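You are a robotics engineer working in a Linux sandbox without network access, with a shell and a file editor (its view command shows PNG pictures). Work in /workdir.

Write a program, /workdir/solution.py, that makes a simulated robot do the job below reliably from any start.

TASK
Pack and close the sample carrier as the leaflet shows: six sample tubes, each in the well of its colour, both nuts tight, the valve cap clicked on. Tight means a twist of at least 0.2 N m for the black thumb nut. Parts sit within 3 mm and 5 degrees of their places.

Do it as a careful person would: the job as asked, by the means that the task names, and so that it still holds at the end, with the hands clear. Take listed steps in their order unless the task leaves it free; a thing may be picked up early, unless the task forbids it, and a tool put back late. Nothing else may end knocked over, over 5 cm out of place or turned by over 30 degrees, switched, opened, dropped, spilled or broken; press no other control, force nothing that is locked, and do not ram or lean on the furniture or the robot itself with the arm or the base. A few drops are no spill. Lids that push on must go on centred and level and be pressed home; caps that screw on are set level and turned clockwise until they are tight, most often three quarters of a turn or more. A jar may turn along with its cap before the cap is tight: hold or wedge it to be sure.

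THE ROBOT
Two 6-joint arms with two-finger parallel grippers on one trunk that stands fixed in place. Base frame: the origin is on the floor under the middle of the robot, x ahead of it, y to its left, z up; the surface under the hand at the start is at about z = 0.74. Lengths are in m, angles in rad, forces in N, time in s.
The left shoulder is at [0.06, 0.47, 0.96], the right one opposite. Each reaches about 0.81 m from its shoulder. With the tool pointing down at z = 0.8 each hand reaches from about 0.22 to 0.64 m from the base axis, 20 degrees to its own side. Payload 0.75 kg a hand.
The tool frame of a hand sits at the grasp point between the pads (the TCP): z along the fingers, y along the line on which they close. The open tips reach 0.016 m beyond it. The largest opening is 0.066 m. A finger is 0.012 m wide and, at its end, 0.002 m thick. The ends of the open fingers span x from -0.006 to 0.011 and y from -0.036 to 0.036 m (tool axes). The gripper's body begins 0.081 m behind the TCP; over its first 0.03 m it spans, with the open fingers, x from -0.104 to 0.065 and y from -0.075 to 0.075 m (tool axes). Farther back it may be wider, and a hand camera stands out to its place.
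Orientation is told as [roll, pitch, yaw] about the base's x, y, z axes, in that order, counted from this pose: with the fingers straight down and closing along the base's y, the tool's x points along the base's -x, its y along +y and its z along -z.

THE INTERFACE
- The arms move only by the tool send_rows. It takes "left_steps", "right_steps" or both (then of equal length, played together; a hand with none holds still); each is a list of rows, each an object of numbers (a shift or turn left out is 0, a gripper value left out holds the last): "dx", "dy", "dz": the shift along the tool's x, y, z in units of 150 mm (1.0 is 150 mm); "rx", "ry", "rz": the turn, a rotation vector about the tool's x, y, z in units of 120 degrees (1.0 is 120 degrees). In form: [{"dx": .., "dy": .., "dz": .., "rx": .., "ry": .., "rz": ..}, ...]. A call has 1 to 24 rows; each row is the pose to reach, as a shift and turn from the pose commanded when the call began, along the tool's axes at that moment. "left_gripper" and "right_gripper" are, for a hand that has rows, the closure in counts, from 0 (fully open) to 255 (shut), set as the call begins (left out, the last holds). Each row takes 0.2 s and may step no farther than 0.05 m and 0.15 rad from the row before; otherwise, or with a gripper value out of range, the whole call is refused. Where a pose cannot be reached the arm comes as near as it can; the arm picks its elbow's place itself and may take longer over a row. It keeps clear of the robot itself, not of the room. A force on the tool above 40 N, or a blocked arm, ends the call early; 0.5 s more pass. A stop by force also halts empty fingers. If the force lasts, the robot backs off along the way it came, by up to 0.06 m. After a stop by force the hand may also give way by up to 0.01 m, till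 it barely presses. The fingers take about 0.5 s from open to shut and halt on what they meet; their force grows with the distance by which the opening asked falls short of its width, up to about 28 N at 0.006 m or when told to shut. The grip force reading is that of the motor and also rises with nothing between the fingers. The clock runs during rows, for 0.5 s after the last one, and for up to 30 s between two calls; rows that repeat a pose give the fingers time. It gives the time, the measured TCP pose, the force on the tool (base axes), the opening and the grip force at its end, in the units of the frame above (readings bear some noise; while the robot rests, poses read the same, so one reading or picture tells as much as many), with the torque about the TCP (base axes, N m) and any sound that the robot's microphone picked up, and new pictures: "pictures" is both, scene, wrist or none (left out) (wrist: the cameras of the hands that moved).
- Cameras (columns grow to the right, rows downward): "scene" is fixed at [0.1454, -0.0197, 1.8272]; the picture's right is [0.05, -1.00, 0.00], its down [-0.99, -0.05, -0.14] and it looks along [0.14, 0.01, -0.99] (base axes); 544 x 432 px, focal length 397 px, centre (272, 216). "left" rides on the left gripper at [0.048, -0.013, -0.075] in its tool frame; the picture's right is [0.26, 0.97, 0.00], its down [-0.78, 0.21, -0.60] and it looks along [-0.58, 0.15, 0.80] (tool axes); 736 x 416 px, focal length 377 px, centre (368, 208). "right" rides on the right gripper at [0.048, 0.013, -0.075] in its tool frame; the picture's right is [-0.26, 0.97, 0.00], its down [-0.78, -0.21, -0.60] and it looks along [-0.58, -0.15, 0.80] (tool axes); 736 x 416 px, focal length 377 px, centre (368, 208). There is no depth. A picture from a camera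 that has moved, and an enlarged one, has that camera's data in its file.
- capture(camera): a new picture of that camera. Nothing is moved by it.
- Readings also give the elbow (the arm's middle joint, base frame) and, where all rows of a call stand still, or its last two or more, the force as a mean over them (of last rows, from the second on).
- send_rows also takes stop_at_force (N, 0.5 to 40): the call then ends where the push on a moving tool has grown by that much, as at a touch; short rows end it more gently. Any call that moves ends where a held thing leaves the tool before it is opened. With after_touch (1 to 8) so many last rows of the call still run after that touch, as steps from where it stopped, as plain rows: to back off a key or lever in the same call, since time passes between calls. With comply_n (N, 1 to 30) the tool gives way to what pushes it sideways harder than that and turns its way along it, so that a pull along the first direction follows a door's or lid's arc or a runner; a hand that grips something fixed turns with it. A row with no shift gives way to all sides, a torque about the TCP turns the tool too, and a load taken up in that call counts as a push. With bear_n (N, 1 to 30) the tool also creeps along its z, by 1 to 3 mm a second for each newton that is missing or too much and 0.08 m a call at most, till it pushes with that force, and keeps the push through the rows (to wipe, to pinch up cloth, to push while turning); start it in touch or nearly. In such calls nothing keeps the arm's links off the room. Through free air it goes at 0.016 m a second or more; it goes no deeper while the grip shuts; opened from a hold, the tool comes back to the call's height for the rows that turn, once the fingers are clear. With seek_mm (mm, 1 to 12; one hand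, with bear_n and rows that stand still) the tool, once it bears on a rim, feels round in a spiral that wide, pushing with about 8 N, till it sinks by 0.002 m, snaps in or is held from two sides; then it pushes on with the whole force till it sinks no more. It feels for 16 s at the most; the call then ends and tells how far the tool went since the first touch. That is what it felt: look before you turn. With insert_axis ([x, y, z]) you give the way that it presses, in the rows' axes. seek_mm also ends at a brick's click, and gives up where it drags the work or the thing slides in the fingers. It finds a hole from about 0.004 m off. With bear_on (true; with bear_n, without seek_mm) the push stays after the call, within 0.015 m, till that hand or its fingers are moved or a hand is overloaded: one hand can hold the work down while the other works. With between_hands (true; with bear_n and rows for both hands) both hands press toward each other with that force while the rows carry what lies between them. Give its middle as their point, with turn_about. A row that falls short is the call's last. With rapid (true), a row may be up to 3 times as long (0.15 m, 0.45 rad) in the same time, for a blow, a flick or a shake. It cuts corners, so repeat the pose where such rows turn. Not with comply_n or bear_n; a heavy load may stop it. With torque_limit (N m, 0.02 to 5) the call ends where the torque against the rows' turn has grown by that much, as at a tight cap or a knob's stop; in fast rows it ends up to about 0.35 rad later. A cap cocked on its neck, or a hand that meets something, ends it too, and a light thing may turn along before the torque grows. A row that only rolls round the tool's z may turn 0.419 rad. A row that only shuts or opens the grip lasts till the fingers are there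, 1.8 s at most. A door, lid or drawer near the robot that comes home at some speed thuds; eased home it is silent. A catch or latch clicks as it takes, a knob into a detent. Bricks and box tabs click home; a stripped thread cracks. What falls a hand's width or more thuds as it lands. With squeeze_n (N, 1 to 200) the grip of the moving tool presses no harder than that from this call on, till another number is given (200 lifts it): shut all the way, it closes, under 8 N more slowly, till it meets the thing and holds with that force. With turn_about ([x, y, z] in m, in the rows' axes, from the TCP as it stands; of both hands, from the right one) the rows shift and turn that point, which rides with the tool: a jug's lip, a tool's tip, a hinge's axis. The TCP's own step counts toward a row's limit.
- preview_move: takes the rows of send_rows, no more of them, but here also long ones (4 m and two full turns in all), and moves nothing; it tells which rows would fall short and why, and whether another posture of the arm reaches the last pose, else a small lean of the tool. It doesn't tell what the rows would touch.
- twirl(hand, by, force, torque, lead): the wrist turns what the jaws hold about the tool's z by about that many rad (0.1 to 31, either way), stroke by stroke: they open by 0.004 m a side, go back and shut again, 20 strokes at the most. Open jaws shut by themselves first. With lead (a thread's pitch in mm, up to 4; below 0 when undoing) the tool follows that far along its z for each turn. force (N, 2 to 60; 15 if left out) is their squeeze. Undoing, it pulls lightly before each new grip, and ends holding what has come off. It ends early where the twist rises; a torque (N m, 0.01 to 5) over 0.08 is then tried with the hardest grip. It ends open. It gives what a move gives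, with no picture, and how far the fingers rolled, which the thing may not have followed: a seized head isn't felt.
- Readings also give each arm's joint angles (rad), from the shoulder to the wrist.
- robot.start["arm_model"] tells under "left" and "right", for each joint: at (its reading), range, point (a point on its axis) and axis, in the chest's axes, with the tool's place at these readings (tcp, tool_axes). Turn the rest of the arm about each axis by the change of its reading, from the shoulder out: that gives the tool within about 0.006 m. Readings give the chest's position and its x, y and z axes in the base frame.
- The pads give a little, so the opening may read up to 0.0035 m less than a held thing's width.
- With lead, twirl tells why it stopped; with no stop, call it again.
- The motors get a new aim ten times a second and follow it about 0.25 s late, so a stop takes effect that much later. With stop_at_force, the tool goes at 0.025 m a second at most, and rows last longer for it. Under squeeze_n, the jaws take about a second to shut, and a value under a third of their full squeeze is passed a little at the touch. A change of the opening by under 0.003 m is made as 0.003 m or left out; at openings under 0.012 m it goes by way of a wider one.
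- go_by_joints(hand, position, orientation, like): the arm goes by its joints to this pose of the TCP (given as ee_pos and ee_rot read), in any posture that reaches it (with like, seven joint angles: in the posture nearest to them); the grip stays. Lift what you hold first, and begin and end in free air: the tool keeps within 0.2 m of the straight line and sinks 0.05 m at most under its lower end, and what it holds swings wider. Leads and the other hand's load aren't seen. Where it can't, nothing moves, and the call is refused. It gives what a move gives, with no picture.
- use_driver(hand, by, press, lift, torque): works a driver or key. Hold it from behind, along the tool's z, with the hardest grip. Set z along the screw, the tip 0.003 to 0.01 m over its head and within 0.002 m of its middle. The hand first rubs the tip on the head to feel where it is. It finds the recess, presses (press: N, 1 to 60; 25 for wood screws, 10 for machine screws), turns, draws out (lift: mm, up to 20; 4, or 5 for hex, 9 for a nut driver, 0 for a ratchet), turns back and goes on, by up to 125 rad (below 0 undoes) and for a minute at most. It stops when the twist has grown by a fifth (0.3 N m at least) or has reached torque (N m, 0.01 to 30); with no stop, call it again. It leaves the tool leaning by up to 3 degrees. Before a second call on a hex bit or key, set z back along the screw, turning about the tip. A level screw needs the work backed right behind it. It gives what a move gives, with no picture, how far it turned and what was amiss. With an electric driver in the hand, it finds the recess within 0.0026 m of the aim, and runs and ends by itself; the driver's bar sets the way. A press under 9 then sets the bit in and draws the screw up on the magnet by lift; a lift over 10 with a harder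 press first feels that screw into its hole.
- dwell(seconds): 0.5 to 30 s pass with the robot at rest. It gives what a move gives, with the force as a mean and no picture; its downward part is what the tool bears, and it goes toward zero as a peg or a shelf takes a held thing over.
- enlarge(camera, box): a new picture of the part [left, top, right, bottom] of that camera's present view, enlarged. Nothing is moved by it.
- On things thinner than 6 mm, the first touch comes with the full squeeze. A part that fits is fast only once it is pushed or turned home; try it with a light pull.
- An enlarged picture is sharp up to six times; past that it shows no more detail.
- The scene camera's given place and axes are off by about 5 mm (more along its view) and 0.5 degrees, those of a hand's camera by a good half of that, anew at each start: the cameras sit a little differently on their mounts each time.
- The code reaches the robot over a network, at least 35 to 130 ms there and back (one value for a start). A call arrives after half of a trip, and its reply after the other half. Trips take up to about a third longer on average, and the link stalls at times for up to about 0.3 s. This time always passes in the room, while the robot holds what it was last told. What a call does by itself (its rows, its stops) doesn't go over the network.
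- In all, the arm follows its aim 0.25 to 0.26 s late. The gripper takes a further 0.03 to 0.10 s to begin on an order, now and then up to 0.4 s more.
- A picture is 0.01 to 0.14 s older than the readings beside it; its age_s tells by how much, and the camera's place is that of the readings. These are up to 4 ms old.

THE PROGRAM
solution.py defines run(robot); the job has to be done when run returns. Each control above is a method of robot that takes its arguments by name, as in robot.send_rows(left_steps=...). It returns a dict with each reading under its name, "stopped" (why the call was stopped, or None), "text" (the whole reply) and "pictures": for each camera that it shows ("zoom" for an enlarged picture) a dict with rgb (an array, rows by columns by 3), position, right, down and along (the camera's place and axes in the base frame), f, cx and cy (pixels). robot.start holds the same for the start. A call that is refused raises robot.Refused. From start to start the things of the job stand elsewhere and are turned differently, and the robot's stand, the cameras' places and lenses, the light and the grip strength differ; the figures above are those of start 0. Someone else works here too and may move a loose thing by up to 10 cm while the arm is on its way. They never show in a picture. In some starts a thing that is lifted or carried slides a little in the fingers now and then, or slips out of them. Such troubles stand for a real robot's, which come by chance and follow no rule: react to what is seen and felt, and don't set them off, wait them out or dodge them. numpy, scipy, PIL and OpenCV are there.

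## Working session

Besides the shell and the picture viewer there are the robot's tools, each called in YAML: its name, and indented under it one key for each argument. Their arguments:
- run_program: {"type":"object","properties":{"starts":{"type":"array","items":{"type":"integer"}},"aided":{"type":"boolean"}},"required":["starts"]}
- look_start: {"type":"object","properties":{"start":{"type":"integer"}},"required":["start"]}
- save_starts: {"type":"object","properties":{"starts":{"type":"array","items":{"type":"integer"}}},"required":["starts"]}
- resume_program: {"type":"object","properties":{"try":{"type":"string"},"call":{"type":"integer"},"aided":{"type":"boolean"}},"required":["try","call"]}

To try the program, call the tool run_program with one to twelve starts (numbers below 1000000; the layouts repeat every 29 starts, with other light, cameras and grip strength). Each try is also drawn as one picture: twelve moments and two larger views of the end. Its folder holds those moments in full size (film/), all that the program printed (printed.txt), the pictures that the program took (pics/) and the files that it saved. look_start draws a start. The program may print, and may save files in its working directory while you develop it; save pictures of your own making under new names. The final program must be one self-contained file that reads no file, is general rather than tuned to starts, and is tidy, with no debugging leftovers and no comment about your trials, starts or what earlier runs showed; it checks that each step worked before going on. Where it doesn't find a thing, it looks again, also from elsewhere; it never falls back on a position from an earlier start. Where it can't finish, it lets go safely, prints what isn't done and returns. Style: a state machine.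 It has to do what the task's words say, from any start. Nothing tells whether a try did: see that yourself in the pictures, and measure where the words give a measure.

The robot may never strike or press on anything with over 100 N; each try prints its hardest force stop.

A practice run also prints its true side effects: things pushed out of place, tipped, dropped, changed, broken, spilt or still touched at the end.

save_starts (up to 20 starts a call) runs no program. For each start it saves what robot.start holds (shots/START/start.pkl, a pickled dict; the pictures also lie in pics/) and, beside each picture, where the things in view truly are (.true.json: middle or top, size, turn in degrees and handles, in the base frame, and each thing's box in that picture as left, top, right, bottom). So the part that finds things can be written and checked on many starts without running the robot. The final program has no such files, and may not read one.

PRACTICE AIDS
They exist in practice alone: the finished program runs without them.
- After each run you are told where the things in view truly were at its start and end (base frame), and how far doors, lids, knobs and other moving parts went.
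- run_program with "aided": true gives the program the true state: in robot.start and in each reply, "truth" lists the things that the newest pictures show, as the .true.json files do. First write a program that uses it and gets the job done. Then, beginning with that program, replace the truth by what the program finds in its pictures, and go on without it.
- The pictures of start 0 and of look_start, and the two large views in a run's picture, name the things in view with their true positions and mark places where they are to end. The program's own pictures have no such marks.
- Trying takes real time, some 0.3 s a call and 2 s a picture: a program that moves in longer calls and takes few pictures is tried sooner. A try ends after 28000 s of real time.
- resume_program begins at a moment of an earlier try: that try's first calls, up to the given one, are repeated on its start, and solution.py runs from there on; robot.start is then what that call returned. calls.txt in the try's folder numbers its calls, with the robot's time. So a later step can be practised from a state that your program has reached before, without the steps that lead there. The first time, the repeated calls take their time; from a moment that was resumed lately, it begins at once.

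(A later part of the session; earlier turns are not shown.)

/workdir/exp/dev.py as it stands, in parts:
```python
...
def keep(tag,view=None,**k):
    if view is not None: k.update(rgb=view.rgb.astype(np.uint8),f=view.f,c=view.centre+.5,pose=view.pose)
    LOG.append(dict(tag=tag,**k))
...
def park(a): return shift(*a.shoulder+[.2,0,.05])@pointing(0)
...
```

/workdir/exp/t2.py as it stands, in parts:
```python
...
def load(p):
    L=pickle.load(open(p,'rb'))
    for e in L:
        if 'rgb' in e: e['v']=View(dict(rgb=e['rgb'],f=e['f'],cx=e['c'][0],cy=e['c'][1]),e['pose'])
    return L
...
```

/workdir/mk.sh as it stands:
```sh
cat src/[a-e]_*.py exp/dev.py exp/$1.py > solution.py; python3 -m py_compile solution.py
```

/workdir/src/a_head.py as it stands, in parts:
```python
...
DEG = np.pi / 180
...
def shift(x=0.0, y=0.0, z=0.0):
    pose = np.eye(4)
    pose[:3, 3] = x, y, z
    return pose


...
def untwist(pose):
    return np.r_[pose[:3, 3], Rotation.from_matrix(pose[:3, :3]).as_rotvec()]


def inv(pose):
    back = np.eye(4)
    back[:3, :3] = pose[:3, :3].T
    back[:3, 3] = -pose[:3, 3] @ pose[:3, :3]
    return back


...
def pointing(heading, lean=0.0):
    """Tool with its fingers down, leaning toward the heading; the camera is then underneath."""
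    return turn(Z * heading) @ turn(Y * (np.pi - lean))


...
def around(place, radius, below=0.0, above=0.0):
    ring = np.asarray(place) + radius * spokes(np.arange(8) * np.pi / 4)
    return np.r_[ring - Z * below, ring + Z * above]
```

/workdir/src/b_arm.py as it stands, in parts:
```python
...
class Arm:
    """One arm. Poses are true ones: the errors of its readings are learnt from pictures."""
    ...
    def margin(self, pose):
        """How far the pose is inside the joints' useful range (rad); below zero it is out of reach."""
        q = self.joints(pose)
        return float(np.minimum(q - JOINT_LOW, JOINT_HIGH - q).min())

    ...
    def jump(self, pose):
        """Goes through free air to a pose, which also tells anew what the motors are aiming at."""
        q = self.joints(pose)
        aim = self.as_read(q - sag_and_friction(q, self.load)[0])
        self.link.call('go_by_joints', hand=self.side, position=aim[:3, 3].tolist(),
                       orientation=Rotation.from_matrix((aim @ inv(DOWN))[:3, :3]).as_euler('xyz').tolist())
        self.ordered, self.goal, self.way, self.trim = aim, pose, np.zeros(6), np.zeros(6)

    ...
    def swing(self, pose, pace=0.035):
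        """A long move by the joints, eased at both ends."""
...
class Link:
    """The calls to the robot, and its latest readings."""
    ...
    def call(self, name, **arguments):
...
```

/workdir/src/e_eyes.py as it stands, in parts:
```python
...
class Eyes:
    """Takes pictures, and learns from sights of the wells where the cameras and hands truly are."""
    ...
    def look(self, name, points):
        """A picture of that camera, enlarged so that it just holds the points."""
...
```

```bash
cd /workdir; cat src/e_eyes.py exp/dev.py exp/e7.py exp/t1.py
```

```text
# ---------------------------------------------------------------- the cameras and their calibration

SCENE_ERROR_SIZES = np.r_[5 * MM, 5 * MM, 10 * MM, [0.5 * DEG] * 3]


class Eyes:
    """Takes pictures, and learns from sights of the wells where the cameras and hands truly are."""

    def __init__(self, link, arms):
        self.link, self.arms = link, arms
        self.blank = {name: View(picture) for name, picture in link.reply['pictures'].items()}
        self.scene_errors = np.zeros(6)
        self.sights = []

    def camera(self, name):
        if name == 'scene':
            return self.blank[name].pose @ twist(self.scene_errors)
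        return self.arms[name].pose @ self.arms[name].lens()

    def look(self, name, points):
        """A picture of that camera, enlarged so that it just holds the points."""
        pose, whole = self.camera(name), self.blank[name]
        pixels = whole.pixels(carry(whole.pose @ inv(pose), points))
        low, high = np.clip(pixels.min(0), 0, whole.size), np.clip(pixels.max(0), 0, whole.size)
        size = whole.size * np.clip(((high - low) / whole.size).max(), 1 / 6, 1)
        corner = np.clip((low + high - size) / 2, 0, whole.size - size)
        box = np.round(np.r_[corner, corner + size]).astype(int).tolist()
        view = View(self.link.call('enlarge', camera=name, box=box)['pictures']['zoom'], pose)
        for arm in self.arms.values():
            blocks = carry(arm.pose, hand_blocks(arm.gap))
            for block in blocks[4:] if arm.side == name else [*blocks, *arm.link_blocks()]:
                view.hide(block)
        return view

    def note(self, name, view, fit):
        """Keeps a sight of the wells."""
        spread = 0.5 * np.linalg.inv(fit.information) + np.diag(np.repeat([0.15 * MM, 0.06 * DEG], 3) ** 2)
        q = None if name == 'scene' else self.arms[name].q
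        self.sights.append((name, q, inv(fit.pose) @ view.pose, np.linalg.cholesky(np.linalg.inv(spread)).T))

    def calibrate(self, base):
        """Fits the errors of both arms and of the scene camera to all sights; gives the base's pose."""
        sizes = np.r_[ERROR_SIZES, ERROR_SIZES, SCENE_ERROR_SIZES, 0.05, 0.05, 0.2]

        def unpack(scaled):
            values = scaled * sizes
            errors = dict(left=values[:18], right=values[18:36], scene=values[36:42])
            return errors, base @ upright([*values[42:44], 0], values[44])

        def misses(scaled):
            errors, placed = unpack(scaled)
            rows = [scaled]
            for name, q, camera_from_base, whiten in self.sights:
                if name == 'scene':
                    camera = self.blank[name].pose @ twist(errors[name])
                else:
                    camera = self.arms[name].tool_at(q, errors[name]) @ self.arms[name].lens(errors[name])
                rows.append(whiten @ untwist(camera_from_base @ inv(camera) @ placed))
            return np.concatenate(rows)

        now = np.r_[self.arms['left'].errors, self.arms['right'].errors, self.scene_errors, 0, 0, 0] / sizes
        result = least_squares(misses, now, loss='soft_l1', f_scale=2.5, max_nfev=12, ftol=1e-3)
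        errors, placed = unpack(result.x)
        self.scene_errors = errors['scene']
        for name, arm in self.arms.items():
            aimed = arm.joints(arm.goal)
            arm.errors = errors[name]
            arm.goal = arm.tool_at(aimed)
        self.residual = result.fun[45:].reshape(-1, 6)
        return placed


def viewpoints(arm, target, count):
    """Tool poses, as unlike as can be, from which the hand's camera sees the target between the fingers."""
    chance, lens = np.random.default_rng(0), arm.lens()
    ray = lens[:3, :3] @ unit(np.array([0.02, -0.22, 1.0]))
    found = []
    for _ in range(3000):
        pose = pointing(arm.heading_to(target), chance.uniform(-0.3, 0.8)) @ turn(X * chance.uniform(-0.4, 0.4))
        pose = pose @ turn(Z * chance.uniform(-2.6, 2.6))
        pose[:3, 3] = target - carry(pose, lens[:3, 3] + ray * chance.uniform(0.2, 0.34))
        clear = pose[2, 3] > 0.905 and pose[0, 3] < target[0] + 0.06
        if clear and (pose[:3, :3] @ ray)[2] < -0.6 and arm.margin(pose) > 0.1:
            found.append(pose)
        if len(found) == 150:
            break
    if not found:
        raise GiveUp(f'the {arm.side} hand cannot look at the base')
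    joints = np.array([arm.joints(pose) for pose in found]) * [3, 2, 2, 2, 2, 1]
    chosen = [int(abs(joints[:, 5]).argmin())]
    while len(chosen) < min(count, len(found)):
        chosen.append(int(np.linalg.norm(joints[:, None] - joints[chosen], axis=2).min(1).argmax()))
    return [found[i] for i in sorted(chosen, key=lambda i: joints[i, 5])]


import pickle,time
np.set_printoptions(precision=2,suppress=True,linewidth=200)
LOG=[]
def keep(tag,view=None,**k):
    if view is not None: k.update(rgb=view.rgb.astype(np.uint8),f=view.f,c=view.centre+.5,pose=view.pose)
    LOG.append(dict(tag=tag,**k))
def truth(robot,name): return [t for t in robot.start['truth'] if t['name']==name]
def tpose(robot,name,i=0):
    t=truth(robot,name)[i]; return upright(t['centre'][:2]+[t['foot_top_z'][0]],t['yaw']*DEG)
def err(a): return np.r_[(a.pose[:3,3]-a.goal[:3,3])*1000,untwist(a.pose@inv(a.goal))[3:]/DEG]
def park(a): return shift(*a.shoulder+[.2,0,.05])@pointing(0)
def sight(eyes,name,base,wide):
    v=eyes.look(name,around(base[:3,3]+Z*BLOCK_TOP,.06+wide))
    ks=(-.04,0,.04) if wide>.012 else (0,)
    sc,p=max((slide(v,well_rings,shift(*(v.eye-base[:3,3])*k)@base@turn(Z*y*70*DEG),wide+.005,.001) for k in ks for y in ks),key=lambda r:r[0])
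    f=refine([v],well_rings,p,[.02]*3+[.1]*3,(2,1.2,.8,.6,.4,.4))
    if f.support>.7 and f.count>250: eyes.note(name,v,f)
    else: print('bad sight',name,f.support,f.count)
    return untwist(inv(base)@f.pose)*np.repeat([1000,1/DEG],3)
def setup(robot,nl=10,nr=6):
    link=Link(robot); arms={s:Arm(link,s) for s in('left','right')}; eyes=Eyes(link,arms)
    base=tpose(robot,'carrier base')
    for a in arms.values(): a.jump(park(a))
    sight(eyes,'scene',base,.02); base=eyes.calibrate(base)
    for a,n in zip(arms.values(),(nl,nr)):
        if not n: continue
        for i,p in enumerate(viewpoints(a,base[:3,3]+Z*BLOCK_TOP,n)):
            st=a.swing(p); d=sight(eyes,a.side,base,.035 if i<3 else .012); print(a.side,st,'move',err(a),'seen',d)
            if i<3 or i==n-1 or i==5: base=eyes.calibrate(base)
        a.swing(park(a))
    print('resid',eyes.residual.std(0),'base',untwist(inv(tpose(robot,'carrier base'))@base)*1000,'t',link.reply['time_s'])
    for a in arms.values(): print(a.errors/ERROR_SIZES)
    return link,arms,eyes,base
def run(robot):
    try: job(robot)
    finally: pickle.dump(LOG,open('log.pkl','wb'))
def gaze(a,target,heading,lean,d,px=(0.02,-0.22)):
    lens=a.lens(); ray=lens[:3,:3]@unit(np.array([*px,1.0])); pose=pointing(heading,lean); pose[:3,3]=target-carry(pose,lens[:3,3]+ray*d); return pose
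def job(robot):
    link,arms,eyes,base=setup(robot); L,R=arms['left'],arms['right']
    keep('base',base=base)
    def visit(a,name,T,rad,hgt,leans=(-.35,.1,.55),ds=(.2,.22,.3)):
        for lean,d in zip(leans,ds):
            tgt=T[:3,3]+Z*hgt/2; p=gaze(a,tgt,a.heading_to(tgt),lean,d+hgt*.5)
            if a.margin(p)<0 or p[2,3]<.865: print('skip',name,lean,a.margin(p),p[2,3]); continue
            a.swing(p); keep(name,eyes.look(a.side,around(T[:3,3],rad,.003,hgt+.004)),T=T,side=a.side)
    visit(L,'base',base,.12,.04); visit(L,'block',base,.06,.04)
    for n,rad,hgt in [('orange sample tube',.02,.062),('blue sample tube',.02,.062),('black thumb nut',.02,.014),('valve cap',.015,.016),('gasket ring',.07,.016),('carrier bell',.115,.121)]:
        visit(L,n,tpose(robot,n),rad,hgt)
    L.swing(park(L))
    for n,rad,hgt in [('white sample tube',.02,.062),('desiccant cartridge',.02,.084),('keeper disc',.053,.02)]:
        visit(R,n,tpose(robot,n),rad,hgt)
    c=np.array([.3,-.08,.98])
    for k,(roll,gap) in enumerate([(0,.066),(-np.pi/2,.066),(-np.pi/2,.026),(np.pi/2,.026),(0,.026)]):
        p=gaze(L,c+Z*.06,-np.pi/2,1.0,.36)
        if k==0: print(L.margin(p),p[:3,3]); L.jump(p)
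        R.swing(shift(*c)@pointing(np.pi/2+roll)); R.grip(gap)
        keep('hand',eyes.look('left',around(c,.1,.03,.17)),T=R.pose,gap=R.gap)
    R.swing(park(R)); L.jump(park(L))
    w=min(carry(base,WELLS),key=lambda w:flat(w-L.shoulder)); hd=L.heading_to(w); at=lambda p,z:shift(p[0],p[1],z)@pointing(hd)
    L.grip(0); L.swing(at(w,.92)); L.line(at(w,.80)); print(err(L)); L.line(at(w,.776),pace=.005); print(err(L))
    for k in range(1,9):
        st=L.line(at(w+Y*.01*k,.776),pace=.004); print(k,st,err(L),link.reply['left_wrist_force'])
    L.goal=L.pose; L.line(shift(z=.12)@L.pose); 
    q=np.array([.2,.25,0]); hd=L.heading_to(q); L.swing(at(q,.9)); L.line(at(q,.77))
    for z in [.76,.757,.754,.751,.748,.744,.74,.73,.72,.70]:
        L.line(at(q,z),pace=.003); print(z,L.pose[:3,3]*1000,link.reply['left_wrist_force'])
    L.line(at(q,.9)); L.swing(park(L))
import sys,pickle,time; sys.path.insert(0,'/workdir/exp')
exec(''.join(open(f'/workdir/src/{n}.py').read() for n in('a_head','b_arm','c_vision','d_parts')))
np.set_printoptions(precision=2,suppress=True,linewidth=200)
from PIL import Image
def draw(v,sets,scale=1):
    im=cv2.resize(v.rgb.astype(np.uint8),None,fx=scale,fy=scale,interpolation=cv2.INTER_CUBIC)
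    im[cv2.resize(v.hidden,im.shape[1::-1])>0]//=2
    for uv,c in sets:
        for u in uv:
            if np.isfinite(u).all() and abs(u).max()<5000: cv2.circle(im,(int(round(((u[0]+.5)*scale-.5)*16)),int(round(((u[1]+.5)*scale-.5)*16))),14,c,-1,cv2.LINE_AA,4)
    return im
def sheet(ims,n,f='/workdir/v/a.png',W=2000):
    h=max(i.shape[0] for i in ims);w=max(i.shape[1] for i in ims); M=np.zeros((h*((len(ims)+n-1)//n),w*n,3),np.uint8)
    for k,i in enumerate(ims): M[k//n*h:k//n*h+i.shape[0],k%n*w:k%n*w+i.shape[1]]=i
    if M.shape[1]>W: M=cv2.resize(M,None,fx=W/M.shape[1],fy=W/M.shape[1],interpolation=cv2.INTER_AREA)
    Image.fromarray(M).save(f)
if __name__=='__main__':
  for s in (0,1,8):
    L=pickle.load(open(f'/workdir/runs/006_start{s}/log.pkl','rb'))
    t=[t for t in L[0]['rep']['truth'] if t['name']=='carrier base'][0]; B=upright(t['centre'][:2]+[TABLE],t['yaw']*DEG)
    class R: start=L[0]['rep']
    link=Link(R); out=[]
    for e in L:
        if e['tag']!='view': continue
        link.reply=e['at']; a=Arm(link,e['cam']); pic=e['rep']['pictures']['zoom']; v=View(pic,a.pose@a.lens()); v0=View(pic)
        t0=time.time()
        sc,p=max((slide(v,well_rings,shift(*(v.eye-B[:3,3])*k)@B@turn(Z*y*DEG),.04,.001) for k in(-.04,0,.04) for y in(-3,0,3)),key=lambda r:r[0])
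        f=refine([v],well_rings,p,[.02]*3+[.1]*3,(2,1.2,.8,.6,.4,.4))
        out.append((round(sc),round(f.support,2),round(time.time()-t0,1)))
    print(out, untwist(inv(v0.pose)@v.pose)*1000)
```

View /workdir/start0/pics/000_scene.png

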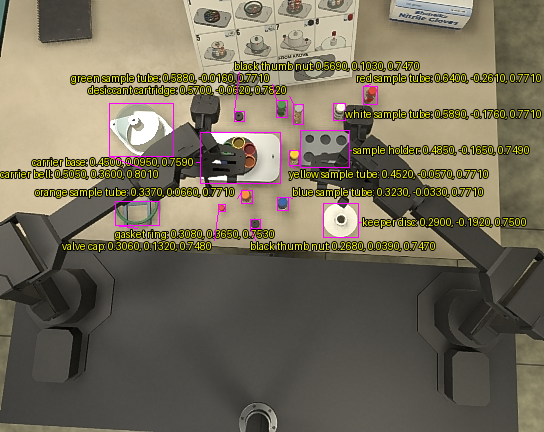

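```bash
cd /workdir; ls start0/pics shots | head -60; ls v; ls runs/011_start0 runs/011_start0/pics | head -40; python3 -c "
import json
t=json.load(open('truth.json'))
print(type(t), len(t))
k=list(t)[0] if isinstance(t,dict) else 0
for x in (t[k].items() if isinstance(t[k],dict) else t[k]): print(x)
"; cat runs/011_start0/printed.txt | tail -40
```

```text
shots:
0
1
10
11
12
13
14
15
16
17
18
19
2
20
21
22
23
24
25
26
27
28
29
3
30
31
4
5
58
59
6
7
8
9

start0/pics:
000_left.json
000_left.png
000_right.json
000_right.png
000_scene.json
000_scene.png
a.png
b.png
lay.png
sheet0.png
sheet1.png
sheet2.png
runs/011_start0:
calls.txt
film
film.png
log.pkl
pics
printed.txt
solution.py

runs/011_start0/pics:
000_left.json
000_left.png
000_right.json
000_right.png
000_scene.json
000_scene.png
003_zoom.json
003_zoom.png
007_zoom.json
007_zoom.png
010_zoom.json
010_zoom.png
012_zoom.json
012_zoom.png
015_zoom.json
015_zoom.png
019_zoom.json
019_zoom.png
021_zoom.json
021_zoom.png
024_zoom.json
024_zoom.png
028_zoom.json
028_zoom.png
030_zoom.json
030_zoom.png
033_zoom.json
033_zoom.png
040_zoom.json
040_zoom.png
<class 'dict'> 34
{'name': 'carrier base', 'centre': [0.45, 0.095, 0.759], 'size': [0.228, 0.136, 0.038], 'yaw': -89.0, 'tilt': 0, 'foot_top_z': [0.74, 0.778], 'box': [530, 0, 736, 115]}
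{'name': 'gasket ring', 'centre': [0.308, 0.365, 0.753], 'size': [0.12, 0.12, 0.006], 'yaw': -83.0, 'tilt': 0, 'foot_top_z': [0.75, 0.756]}
{'name': 'desiccant cartridge', 'centre': [0.57, -0.062, 0.782], 'size': [0.022, 0.022, 0.084], 'yaw': 62.0, 'tilt': 0, 'foot_top_z': [0.74, 0.824], 'box': [488, 192, 529, 253]}
{'name': 'keeper disc', 'centre': [0.29, -0.192, 0.75], 'size': [0.094, 0.094, 0.019], 'yaw': 50.0, 'tilt': 0, 'foot_top_z': [0.74, 0.759], 'box': [267, 0, 364, 34]}
{'name': 'carrier bell', 'centre': [0.505, 0.36, 0.801], 'size': [0.218, 0.128, 0.121], 'yaw': -104.0, 'tilt': 0, 'foot_top_z': [0.74, 0.861]}
{'name': 'red sample tube', 'centre': [0.64, -0.261, 0.771], 'size': [0.027, 0.027, 0.062], 'yaw': 172.0, 'tilt': 0, 'foot_top_z': [0.74, 0.802], 'box': [346, 263, 367, 309]}
{'name': 'yellow sample tube', 'centre': [0.452, -0.057, 0.771], 'size': [0.027, 0.027, 0.062], 'yaw': -57.0, 'tilt': 0, 'foot_top_z': [0.74, 0.802], 'box': [479, 99, 489, 131]}
{'name': 'green sample tube', 'centre': [0.588, -0.016, 0.771], 'size': [0.027, 0.027, 0.062], 'yaw': 6.0, 'tilt': 0, 'foot_top_z': [0.74, 0.802], 'box': [525, 203, 541, 232]}
{'name': 'blue sample tube', 'centre': [0.323, -0.033, 0.771], 'size': [0.027, 0.027, 0.062], 'yaw': 40.0, 'tilt': 0, 'foot_top_z': [0.74, 0.802]}
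{'name': 'white sample tube', 'centre': [0.589, -0.176, 0.771], 'size': [0.027, 0.027, 0.062], 'yaw': -116.0, 'tilt': 0, 'foot_top_z': [0.74, 0.802], 'box': [397, 222, 422, 270]}
{'name': 'orange sample tube', 'centre': [0.337, 0.066, 0.771], 'size': [0.027, 0.027, 0.062], 'yaw': -87.0, 'tilt': 0, 'foot_top_z': [0.74, 0.802]}
{'name': 'black thumb nut', 'centre': [0.268, 0.039, 0.747], 'size': [0.026, 0.025, 0.014], 'yaw': 22.0, 'tilt': 0, 'foot_top_z': [0.74, 0.754]}
{'name': 'black thumb nut', 'centre': [0.569, 0.103, 0.747], 'size': [0.026, 0.025, 0.014], 'yaw': 38.0, 'tilt': 0, 'foot_top_z': [0.74, 0.754]}
{'name': 'valve cap', 'centre': [0.306, 0.132, 0.748], 'size': [0.017, 0.017, 0.016], 'yaw': 32.0, 'tilt': 0, 'foot_top_z': [0.74, 0.756]}
{'name': 'purple sample tube', 'centre': [0.459, -0.231, 0.775], 'size': [0.027, 0.027, 0.062], 'yaw': -61.0, 'tilt': 0, 'foot_top_z': [0.744, 0.806], 'box': [318, 150, 347, 196]}
{'name': 'sample holder', 'centre': [0.485, -0.165, 0.749], 'size': [0.18, 0.1, 0.018], 'yaw': -90.0, 'tilt': 0, 'foot_top_z': [0.74, 0.758], 'box': [307, 98, 486, 219]}
left None move [-1.41 -0.38  0.07  0.16  0.19 -0.2 ] seen [-0.39 -0.19  0.09  0.1   0.18 -0.01]
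left None move [-0.24  0.7   0.3   0.32 -0.27 -0.3 ] seen [-0.01  0.07  0.2  -0.08  0.07 -0.05]
right None move [ 0.84  0.25  0.11  0.04 -0.09 -0.2 ] seen [-1.67 -7.03  4.43  0.29  0.55  1.03]
right None move [-1.4   0.74  0.08  0.1   0.27  0.17] seen [-0.03  1.38  0.82  0.19 -0.07 -0.34]
right None move [ 0.12 -0.11 -0.68 -0.11 -0.04 -0.01] seen [ 0.51  1.2   0.27  0.17 -0.13 -0.07]
right None move [-0.56  0.26  0.16 -0.15  0.01  0.16] seen [ 0.85  0.86 -0.1   0.05  0.08 -0.02]
right None move [ 0.06 -0.04  0.01  0.05  0.17 -0.25] seen [ 0.72  0.63  0.21  0.13 -0.01  0.04]
right None move [ 0.16 -0.78 -0.08 -0.14 -0.   -0.14] seen [ 0.83 -0.15 -0.08 -0.01 -0.08 -0.01]
resid [0.87 0.54 0.54 0.39 0.44 0.47] base [2.13 3.43 0.   0.   0.   5.28] t 99.5
[-0.27 -0.14  0.06  0.16 -0.47  0.31  0.09 -0.33 -0.22  0.31  0.22 -0.09 -0.08  0.33  0.72 -0.27  0.1   0.12]
[-0.05  0.02  0.45 -0.18 -0.26  0.45  0.36 -0.01  0.22  0.08 -0.35 -0.02  0.15 -0.26  0.42  0.14  0.9   0.7 ]
skip base -0.35 -0.4252073910934235 0.8939492622099577
skip block -0.35 -0.4252073910934235 0.8939492622099577
skip blue sample tube -0.35 -0.4252073910934235 0.9158455064740072
skip valve cap 0.55 -0.06122150862682263 0.8859429609960652
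skip gasket ring 0.55 -0.27063593076015646 0.8959429609960652
skip white sample tube -0.35 -0.4335115598237278 0.9167225012974628
skip desiccant cartridge -0.35 -0.4335115598237278 0.9386622332890168
skip keeper disc 0.55 -0.204749562654591 0.8891806214683639
0.47591651654066647 [0.27 0.19 1.1 ]
[-0.93 -0.65 -0.25  0.15 -0.01  0.02]
[-0.74 -0.61  0.62  0.11 -0.06  0.03]
1 None [-1.53 -7.5   0.47 -0.45 -0.51 -0.76] [8.7, -10.9, -3.9]
2 None [ -3.3  -12.17   3.41  -1.    -0.79  -1.11] [8.3, -11.7, -4.7]
3 None [ -4.41 -16.18   5.57  -1.29  -1.03  -1.57] [7.4, -13.1, -3.4]
4 None [ -3.9  -18.07   7.45  -1.63  -1.26  -1.47] [6.7, -13.1, -0.2]
5 None [ -5.11 -20.94   8.85  -1.8   -1.36  -1.84] [5.7, -14.5, 0.0]
6 None [ -6.27 -22.69   9.38  -1.9   -1.33  -1.88] [6.1, -14.4, -0.2]
7 None [ -6.7  -24.29   8.85  -1.98  -1.36  -2.04] [5.5, -14.9, 0.4]
8 None [ -7.01 -24.1    8.55  -1.95  -1.23  -2.05] [5.3, -14.8, -0.9]
0.76 [199.77 249.81 818.68] [0.9, -0.5, 2.6]
0.757 [199.61 249.99 818.57] [0.5, -1.3, 2.4]
0.754 [199.51 250.17 818.42] [0.6, -1.0, 2.4]
0.751 [199.36 250.41 818.35] [0.7, -0.3, 1.7]
0.748 [199.21 250.61 818.26] [0.9, -1.0, 2.2]
0.744 [199.12 250.7  818.18] [1.2, 0.2, 2.5]
0.74 [199.04 250.86 818.14] [0.8, -0.3, 1.0]
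0.73 [198.96 250.96 818.06] [0.3, 0.0, 1.7]
0.72 [198.95 250.97 818.  ] [0.0, 0.4, 1.7]
0.7 [198.87 250.99 817.94] [0.1, 0.6, 2.1]
```

View /workdir/v/lay.png

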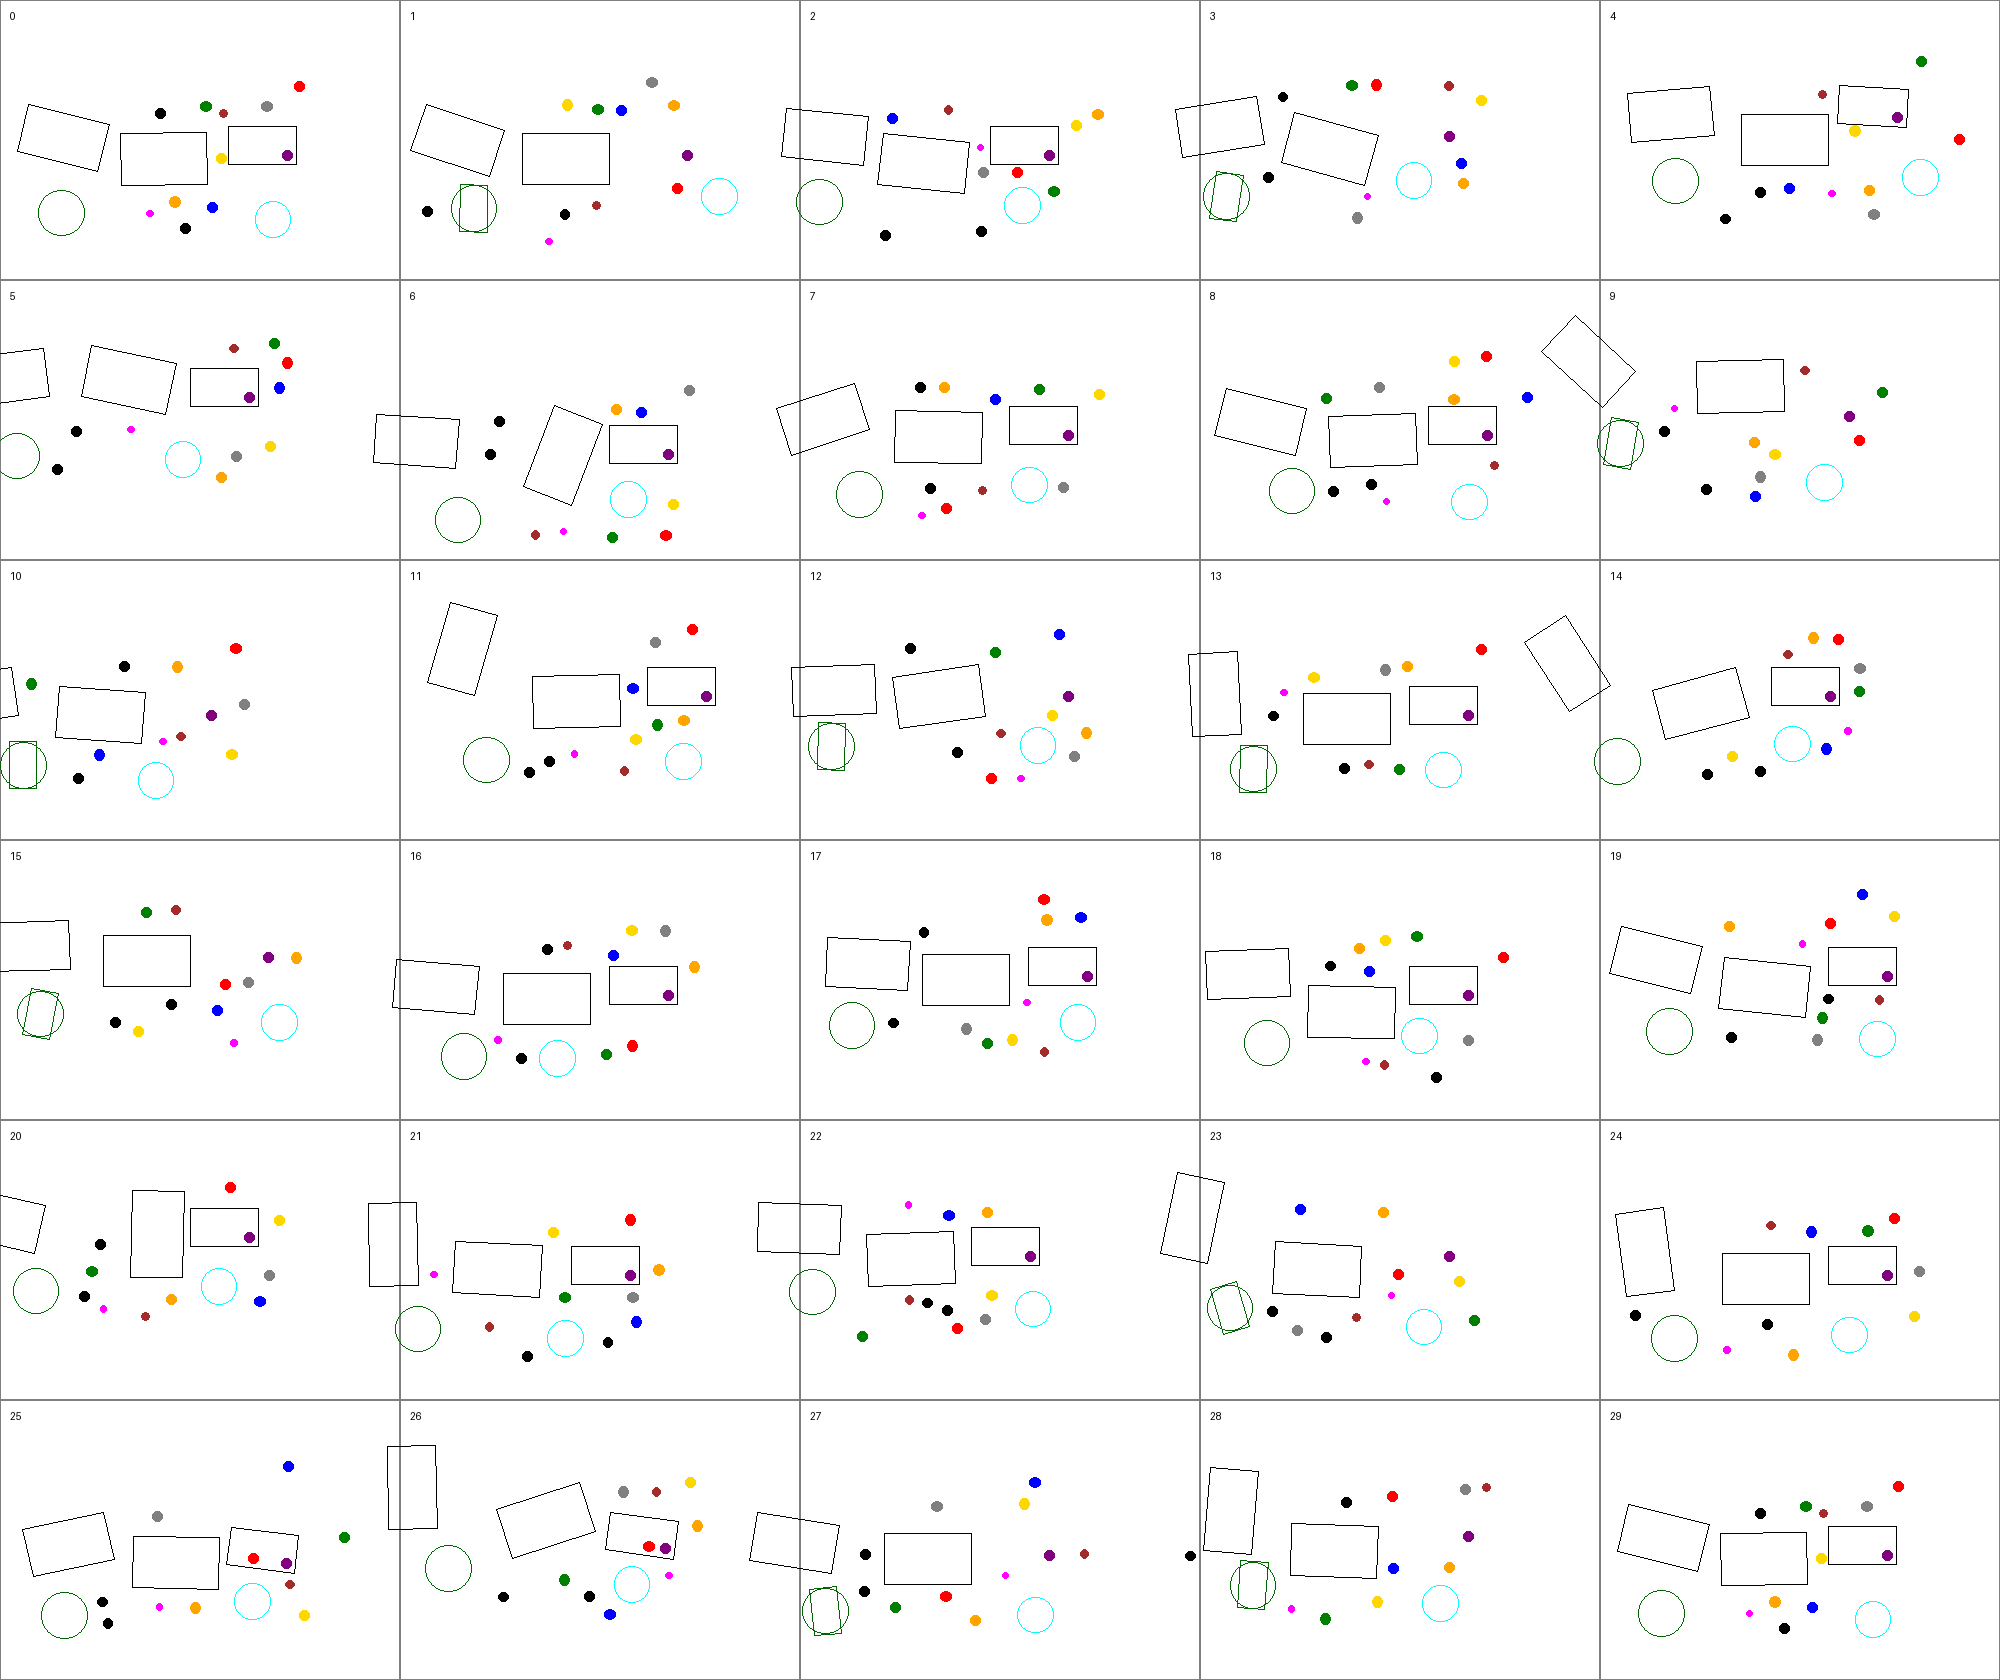

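```bash
cd /workdir; python3 -c "
import json,numpy as np
t=json.load(open('truth.json'))
for s in range(29):
    r=t[str(s)]
    d={}
    for x in r: d.setdefault(x['name'],[]).append(x)
    f=lambda n:' '.join('%.2f,%.2f'%tuple(x['centre'][:2]) for x in d.get(n,[]))
    print(s,'B',f('carrier base'),d['carrier base'][0]['yaw'],'bell',f('carrier bell'),d['carrier bell'][0]['yaw'],'g',f('gasket ring'),'k',f('keeper disc'),'n',f('black thumb nut'),'c',f('valve cap'),'d',f('desiccant cartridge'),'H',f('sample holder'), 'minx %.3f'%min(x['centre'][0] for x in r))
print(set(x['name'] for s in t for x in t[s]))
"; ls runs/006_start0/pics | head -30
```

```text
0 B 0.45,0.10 -89.0 bell 0.51,0.36 -104.0 g 0.31,0.36 k 0.29,-0.19 n 0.27,0.04 0.57,0.10 c 0.31,0.13 d 0.57,-0.06 H 0.48,-0.17 minx 0.268
1 B 0.45,0.09 -90.0 bell 0.50,0.37 -108.0 g 0.32,0.33 k 0.35,-0.31 n 0.30,0.09 0.31,0.46 c 0.23,0.13 d 0.33,0.01 H  minx 0.233
2 B 0.44,0.20 -96.0 bell 0.51,0.46 -96.0 g 0.34,0.47 k 0.33,-0.06 n 0.25,0.30 0.26,0.05 c 0.48,0.05 d 0.58,0.14 H 0.48,-0.07 minx 0.248
3 B 0.48,0.18 -105.0 bell 0.53,0.47 -81.0 g 0.35,0.46 k 0.39,-0.04 n 0.40,0.35 0.61,0.31 c 0.35,0.09 d 0.64,-0.13 H  minx 0.295
4 B 0.50,0.04 -90.0 bell 0.57,0.34 -85.0 g 0.39,0.33 k 0.40,-0.32 n 0.36,0.10 0.29,0.20 c 0.36,-0.08 d 0.62,-0.06 H 0.59,-0.19 minx 0.292
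5 B 0.60,0.19 -102.0 bell 0.61,0.51 -83.0 g 0.41,0.48 k 0.40,0.04 n 0.47,0.32 0.37,0.38 c 0.47,0.18 d 0.69,-0.09 H 0.58,-0.07 minx 0.349
6 B 0.41,0.10 159.0 bell 0.44,0.48 -94.0 g 0.24,0.37 k 0.29,-0.07 n 0.41,0.29 0.50,0.26 c 0.21,0.10 d 0.20,0.17 H 0.43,-0.12 minx 0.190
7 B 0.46,0.16 -91.0 bell 0.50,0.47 -72.0 g 0.30,0.37 k 0.33,-0.08 n 0.59,0.21 0.32,0.18 c 0.25,0.20 d 0.31,0.05 H 0.48,-0.12 minx 0.248
8 B 0.45,0.07 -88.0 bell 0.49,0.37 -104.0 g 0.31,0.28 k 0.28,-0.18 n 0.33,0.08 0.31,0.18 c 0.29,0.04 d 0.38,-0.25 H 0.48,-0.17 minx 0.284
9 B 0.59,0.16 -89.0 bell 0.65,0.56 47.0 g 0.44,0.47 k 0.34,-0.06 n 0.47,0.36 0.32,0.24 c 0.53,0.33 d 0.63,-0.01 H  minx 0.298
10 B 0.46,0.26 -94.0 bell 0.51,0.59 -82.0 g 0.33,0.47 k 0.29,0.12 n 0.29,0.32 0.59,0.20 c 0.39,0.10 d 0.40,0.05 H  minx 0.289
11 B 0.50,0.06 -89.0 bell 0.63,0.36 -16.0 g 0.34,0.30 k 0.34,-0.22 n 0.31,0.18 0.34,0.13 c 0.36,0.07 d 0.31,-0.06 H 0.54,-0.21 minx 0.310
12 B 0.51,0.16 98.0 bell 0.53,0.44 92.0 g 0.38,0.44 k 0.38,-0.10 n 0.36,0.11 0.64,0.23 c 0.29,-0.06 d 0.41,-0.00 H  minx 0.293
13 B 0.45,0.14 -90.0 bell 0.52,0.49 -177.0 g 0.32,0.39 k 0.32,-0.12 n 0.32,0.15 0.46,0.33 c 0.52,0.30 d 0.33,0.08 H 0.48,-0.12 minx 0.316
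14 B 0.49,0.26 -75.0 bell 0.59,0.61 -147.0 g 0.34,0.48 k 0.38,0.02 n 0.30,0.24 0.31,0.10 c 0.42,-0.13 d 0.62,0.03 H 0.54,-0.01 minx 0.304
15 B 0.55,0.14 -90.0 bell 0.59,0.45 -88.0 g 0.41,0.42 k 0.39,-0.21 n 0.44,0.08 0.39,0.22 c 0.33,-0.09 d 0.68,0.06 H  minx 0.334
16 B 0.45,0.14 -90.0 bell 0.48,0.43 -95.0 g 0.30,0.36 k 0.29,0.11 n 0.29,0.21 0.58,0.14 c 0.34,0.27 d 0.59,0.09 H 0.48,-0.12 minx 0.294
17 B 0.50,0.09 -90.0 bell 0.54,0.35 87.0 g 0.38,0.39 k 0.39,-0.20 n 0.39,0.28 0.62,0.20 c 0.44,-0.07 d 0.31,-0.12 H 0.54,-0.17 minx 0.311
18 B 0.41,0.13 -91.0 bell 0.52,0.40 -88.0 g 0.33,0.35 k 0.35,-0.05 n 0.54,0.18 0.24,-0.10 c 0.29,0.09 d 0.28,0.04 H 0.48,-0.12 minx 0.244
19 B 0.48,0.09 -96.0 bell 0.55,0.38 -104.0 g 0.36,0.34 k 0.34,-0.20 n 0.45,-0.07 0.35,0.18 c 0.59,-0.01 d 0.45,-0.21 H 0.54,-0.17 minx 0.342
20 B 0.57,0.11 179.0 bell 0.60,0.53 -103.0 g 0.42,0.43 k 0.43,-0.05 n 0.54,0.26 0.41,0.30 c 0.37,0.25 d 0.35,0.14 H 0.58,-0.07 minx 0.351
21 B 0.48,0.27 87.0 bell 0.54,0.54 1.0 g 0.32,0.48 k 0.29,0.09 n 0.25,0.19 0.28,-0.02 c 0.46,0.44 d 0.32,0.29 H 0.48,-0.01 minx 0.247
22 B 0.50,0.23 -88.0 bell 0.58,0.53 88.0 g 0.42,0.49 k 0.37,-0.09 n 0.39,0.19 0.37,0.14 c 0.65,0.24 d 0.40,0.24 H 0.54,-0.01 minx 0.299
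23 B 0.47,0.22 -93.0 bell 0.61,0.55 168.0 g 0.37,0.45 k 0.32,-0.06 n 0.36,0.34 0.30,0.19 c 0.41,0.02 d 0.35,0.11 H  minx 0.296
24 B 0.45,0.09 -90.0 bell 0.52,0.41 8.0 g 0.29,0.33 k 0.30,-0.13 n 0.35,0.43 0.33,0.09 c 0.26,0.19 d 0.59,0.08 H 0.48,-0.17 minx 0.250
25 B 0.44,0.06 -91.0 bell 0.49,0.35 -78.0 g 0.30,0.36 k 0.34,-0.14 n 0.28,0.24 0.34,0.26 c 0.32,0.11 d 0.38,-0.24 H 0.47,-0.17 minx 0.281
26 B 0.55,0.14 108.0 bell 0.64,0.49 -179.0 g 0.42,0.40 k 0.38,-0.08 n 0.35,0.26 0.35,0.03 c 0.41,-0.18 d 0.63,-0.15 H 0.51,-0.11 minx 0.303
27 B 0.45,0.19 -90.0 bell 0.49,0.54 81.0 g 0.31,0.46 k 0.30,-0.09 n 0.46,0.35 0.36,0.36 c 0.41,-0.01 d 0.46,-0.22 H  minx 0.288
28 B 0.47,0.17 88.0 bell 0.58,0.45 175.0 g 0.38,0.39 k 0.33,-0.11 n 0.46,0.55 0.60,0.14 c 0.32,0.29 d 0.64,-0.23 H  minx 0.292
{'desiccant cartridge', 'purple sample tube', 'yellow sample tube', 'gasket rest', 'orange sample tube', 'sample holder', 'sample carrier leaflet', 'carrier base', 'carrier bell', 'red sample tube', 'blue sample tube', 'gasket ring', 'valve cap', 'white sample tube', 'green sample tube', 'black thumb nut', 'keeper disc'}
000_left.json
000_left.png
000_right.json
000_right.png
000_scene.json
000_scene.png
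003_zoom.json
003_zoom.png
004_zoom.json
004_zoom.png
005_zoom.json
005_zoom.png
006_zoom.json
006_zoom.png
009_zoom.json
009_zoom.png
011_zoom.json
011_zoom.png
013_zoom.json
013_zoom.png
016_zoom.json
016_zoom.png
018_zoom.json
018_zoom.png
020_zoom.json
020_zoom.png
023_zoom.json
023_zoom.png
025_zoom.json
025_zoom.png
```

```bash
cd /workdir; ls runs/011_start0/film; tail -22 runs/011_start0/calls.txt | cut -c1-260
```

```text
00_0s.png
01_25s.png
02_38s.png
03_57s.png
04_81s.png
05_98s.png
06_119s.png
07_136s.png
08_162s.png
09_192s.png
10_219s.png
11_256s.png
121 225.7 s send_rows
122 227.1 s send_rows
123 228.4 s send_rows
124 229.8 s send_rows
125 231.1 s send_rows
126 232.5 s send_rows
127 233.8 s send_rows
128 236.0 s send_rows
129 238.8 s send_rows
130 240.3 s send_rows
131 241.3 s send_rows
132 242.2 s send_rows
133 243.4 s send_rows
134 244.5 s send_rows
135 245.5 s send_rows
136 246.4 s send_rows
137 247.4 s send_rows
138 248.3 s send_rows
139 249.3 s send_rows
140 250.2 s send_rows
141 253.2 s send_rows
142 256.1 s send_rows
```

View /workdir/runs/011_start0/film.png

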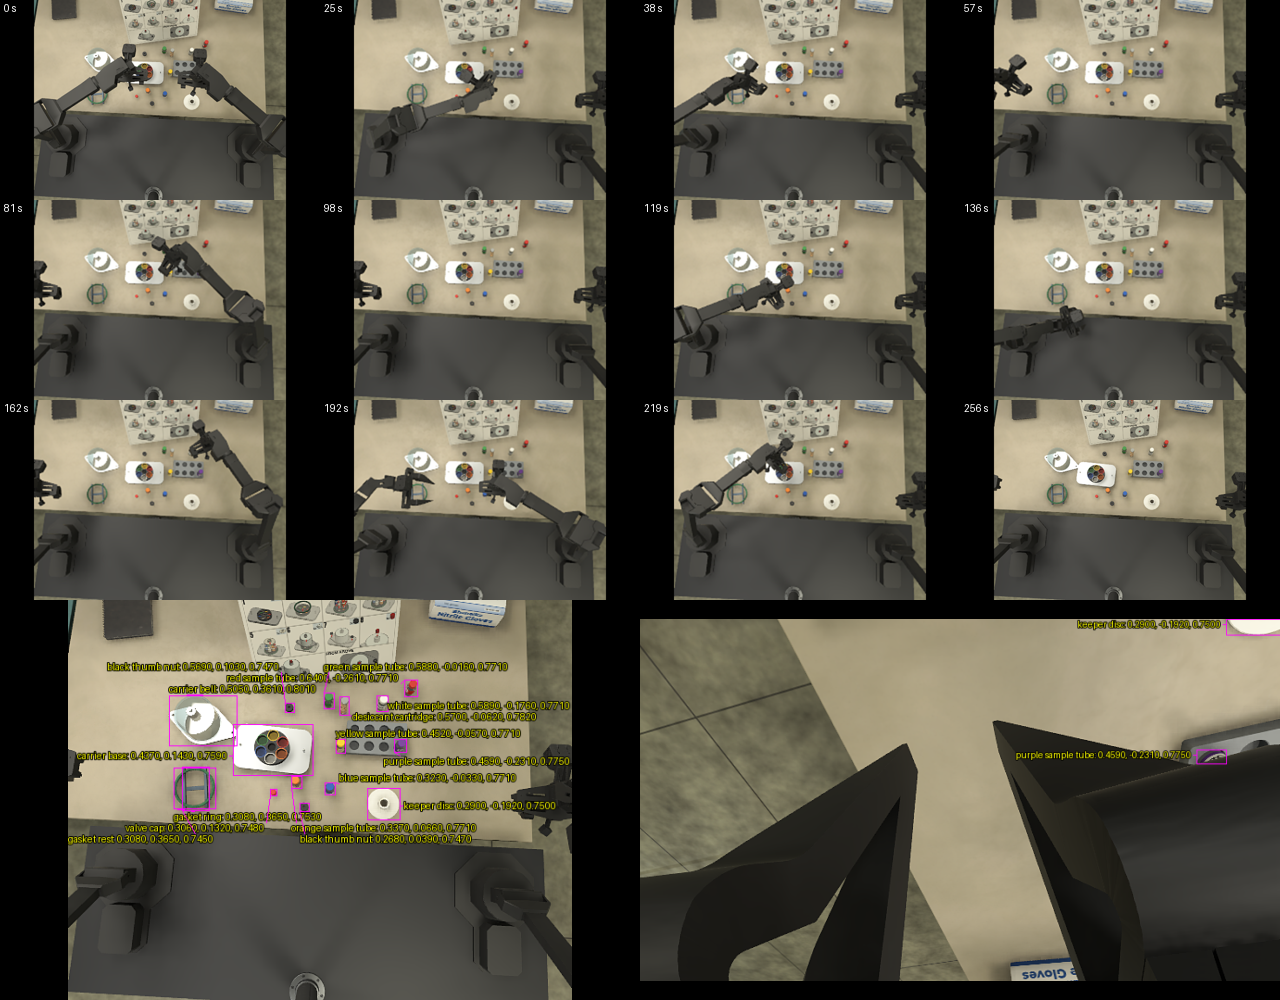

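```bash
cd /workdir; cat > exp/e8.py <<'E'
def job(robot):
    link=Link(robot); L=Arm(link,'left'); R=Arm(link,'right'); R.jump(park(R)); L.jump(park(L))
    def pv(a,pose):
        st=untwist(inv(a.ordered)@pose)/np.repeat([.15,120*DEG],3)
        return link.call('preview_move',**{a.side+'_steps':[dict(zip(('dx','dy','dz','rx','ry','rz'),st.tolist()))]})['text']
    L.swing(shift(.3,.2,.93)@pointing(-.8))
    for x,y,z,h,l in [(.2,.1,.77,-90,0),(.2,.1,.77,0,0),(.22,.1,.77,-90,0),(.24,.1,.77,-90,0),(.26,.1,.77,-90,0),(.28,.1,.77,-90,0),(.22,.1,.77,0,0),(.24,.1,.77,0,0),(.26,.1,.77,0,0),(.2,.1,.77,180,20),(.2,.1,.77,-150,30),(.2,.1,.77,-120,30),(.2,.1,.77,-90,30),(.15,.1,.80,-90,0),(.15,.1,.84,-90,0),(.15,.1,.88,-90,0)]:
        print(x,y,z,h,l,round(L.margin(shift(x,y,z)@pointing(h*DEG,l*DEG)),2),pv(L,shift(x,y,z)@pointing(h*DEG,l*DEG))[:400].replace('\n',' | '))
    L.swing(park(L))
    eyes=Eyes(link,dict(left=L,right=R))
    keep('s',eyes.look('scene',around([.25,.1,.74],.2)))
    R.swing(shift(.35,-.15,.9)@pointing(1.9,.9)); keep('r',eyes.look('right',around([.25,.1,.74],.5)))
    R.swing(park(R))
E
sh mk.sh e8; python3 -c "
import json
t=json.load(open('truth.json'))
for x in t['6']: print(x['name'],x['centre'],x['size'],x['yaw'])
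for s in t:
  for x in t[s]:
    if 'leaflet' in x['name']: print(s,x['centre'],x['size'],x['yaw'],x['tilt'])
" | head -36
```

```text
carrier base [0.407, 0.098, 0.759] [0.228, 0.136, 0.038] 159.0
gasket ring [0.237, 0.374, 0.753] [0.12, 0.12, 0.006] -86.0
desiccant cartridge [0.197, 0.169, 0.782] [0.022, 0.022, 0.084] -12.0
keeper disc [0.29, -0.075, 0.75] [0.094, 0.094, 0.019] -90.0
carrier bell [0.444, 0.484, 0.801] [0.218, 0.128, 0.121] -94.0
red sample tube [0.197, -0.174, 0.771] [0.027, 0.027, 0.062] -40.0
yellow sample tube [0.277, -0.193, 0.771] [0.027, 0.027, 0.062] -96.0
green sample tube [0.19, -0.032, 0.771] [0.027, 0.027, 0.062] 121.0
blue sample tube [0.52, -0.109, 0.771] [0.027, 0.027, 0.062] -92.0
white sample tube [0.578, -0.236, 0.771] [0.027, 0.027, 0.062] 44.0
orange sample tube [0.528, -0.044, 0.771] [0.027, 0.027, 0.062] 131.0
black thumb nut [0.41, 0.289, 0.747] [0.026, 0.025, 0.014] 107.0
black thumb nut [0.497, 0.264, 0.747] [0.026, 0.025, 0.014] -92.0
valve cap [0.207, 0.096, 0.748] [0.017, 0.017, 0.016] 135.0
sample holder [0.435, -0.115, 0.749] [0.18, 0.1, 0.018] -90.0
purple sample tube [0.409, -0.181, 0.775] [0.027, 0.027, 0.062] -61.0
31 [0.72, 0.23, 0.873] [0.42, 0.193, 0.265] -86.0 0
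```

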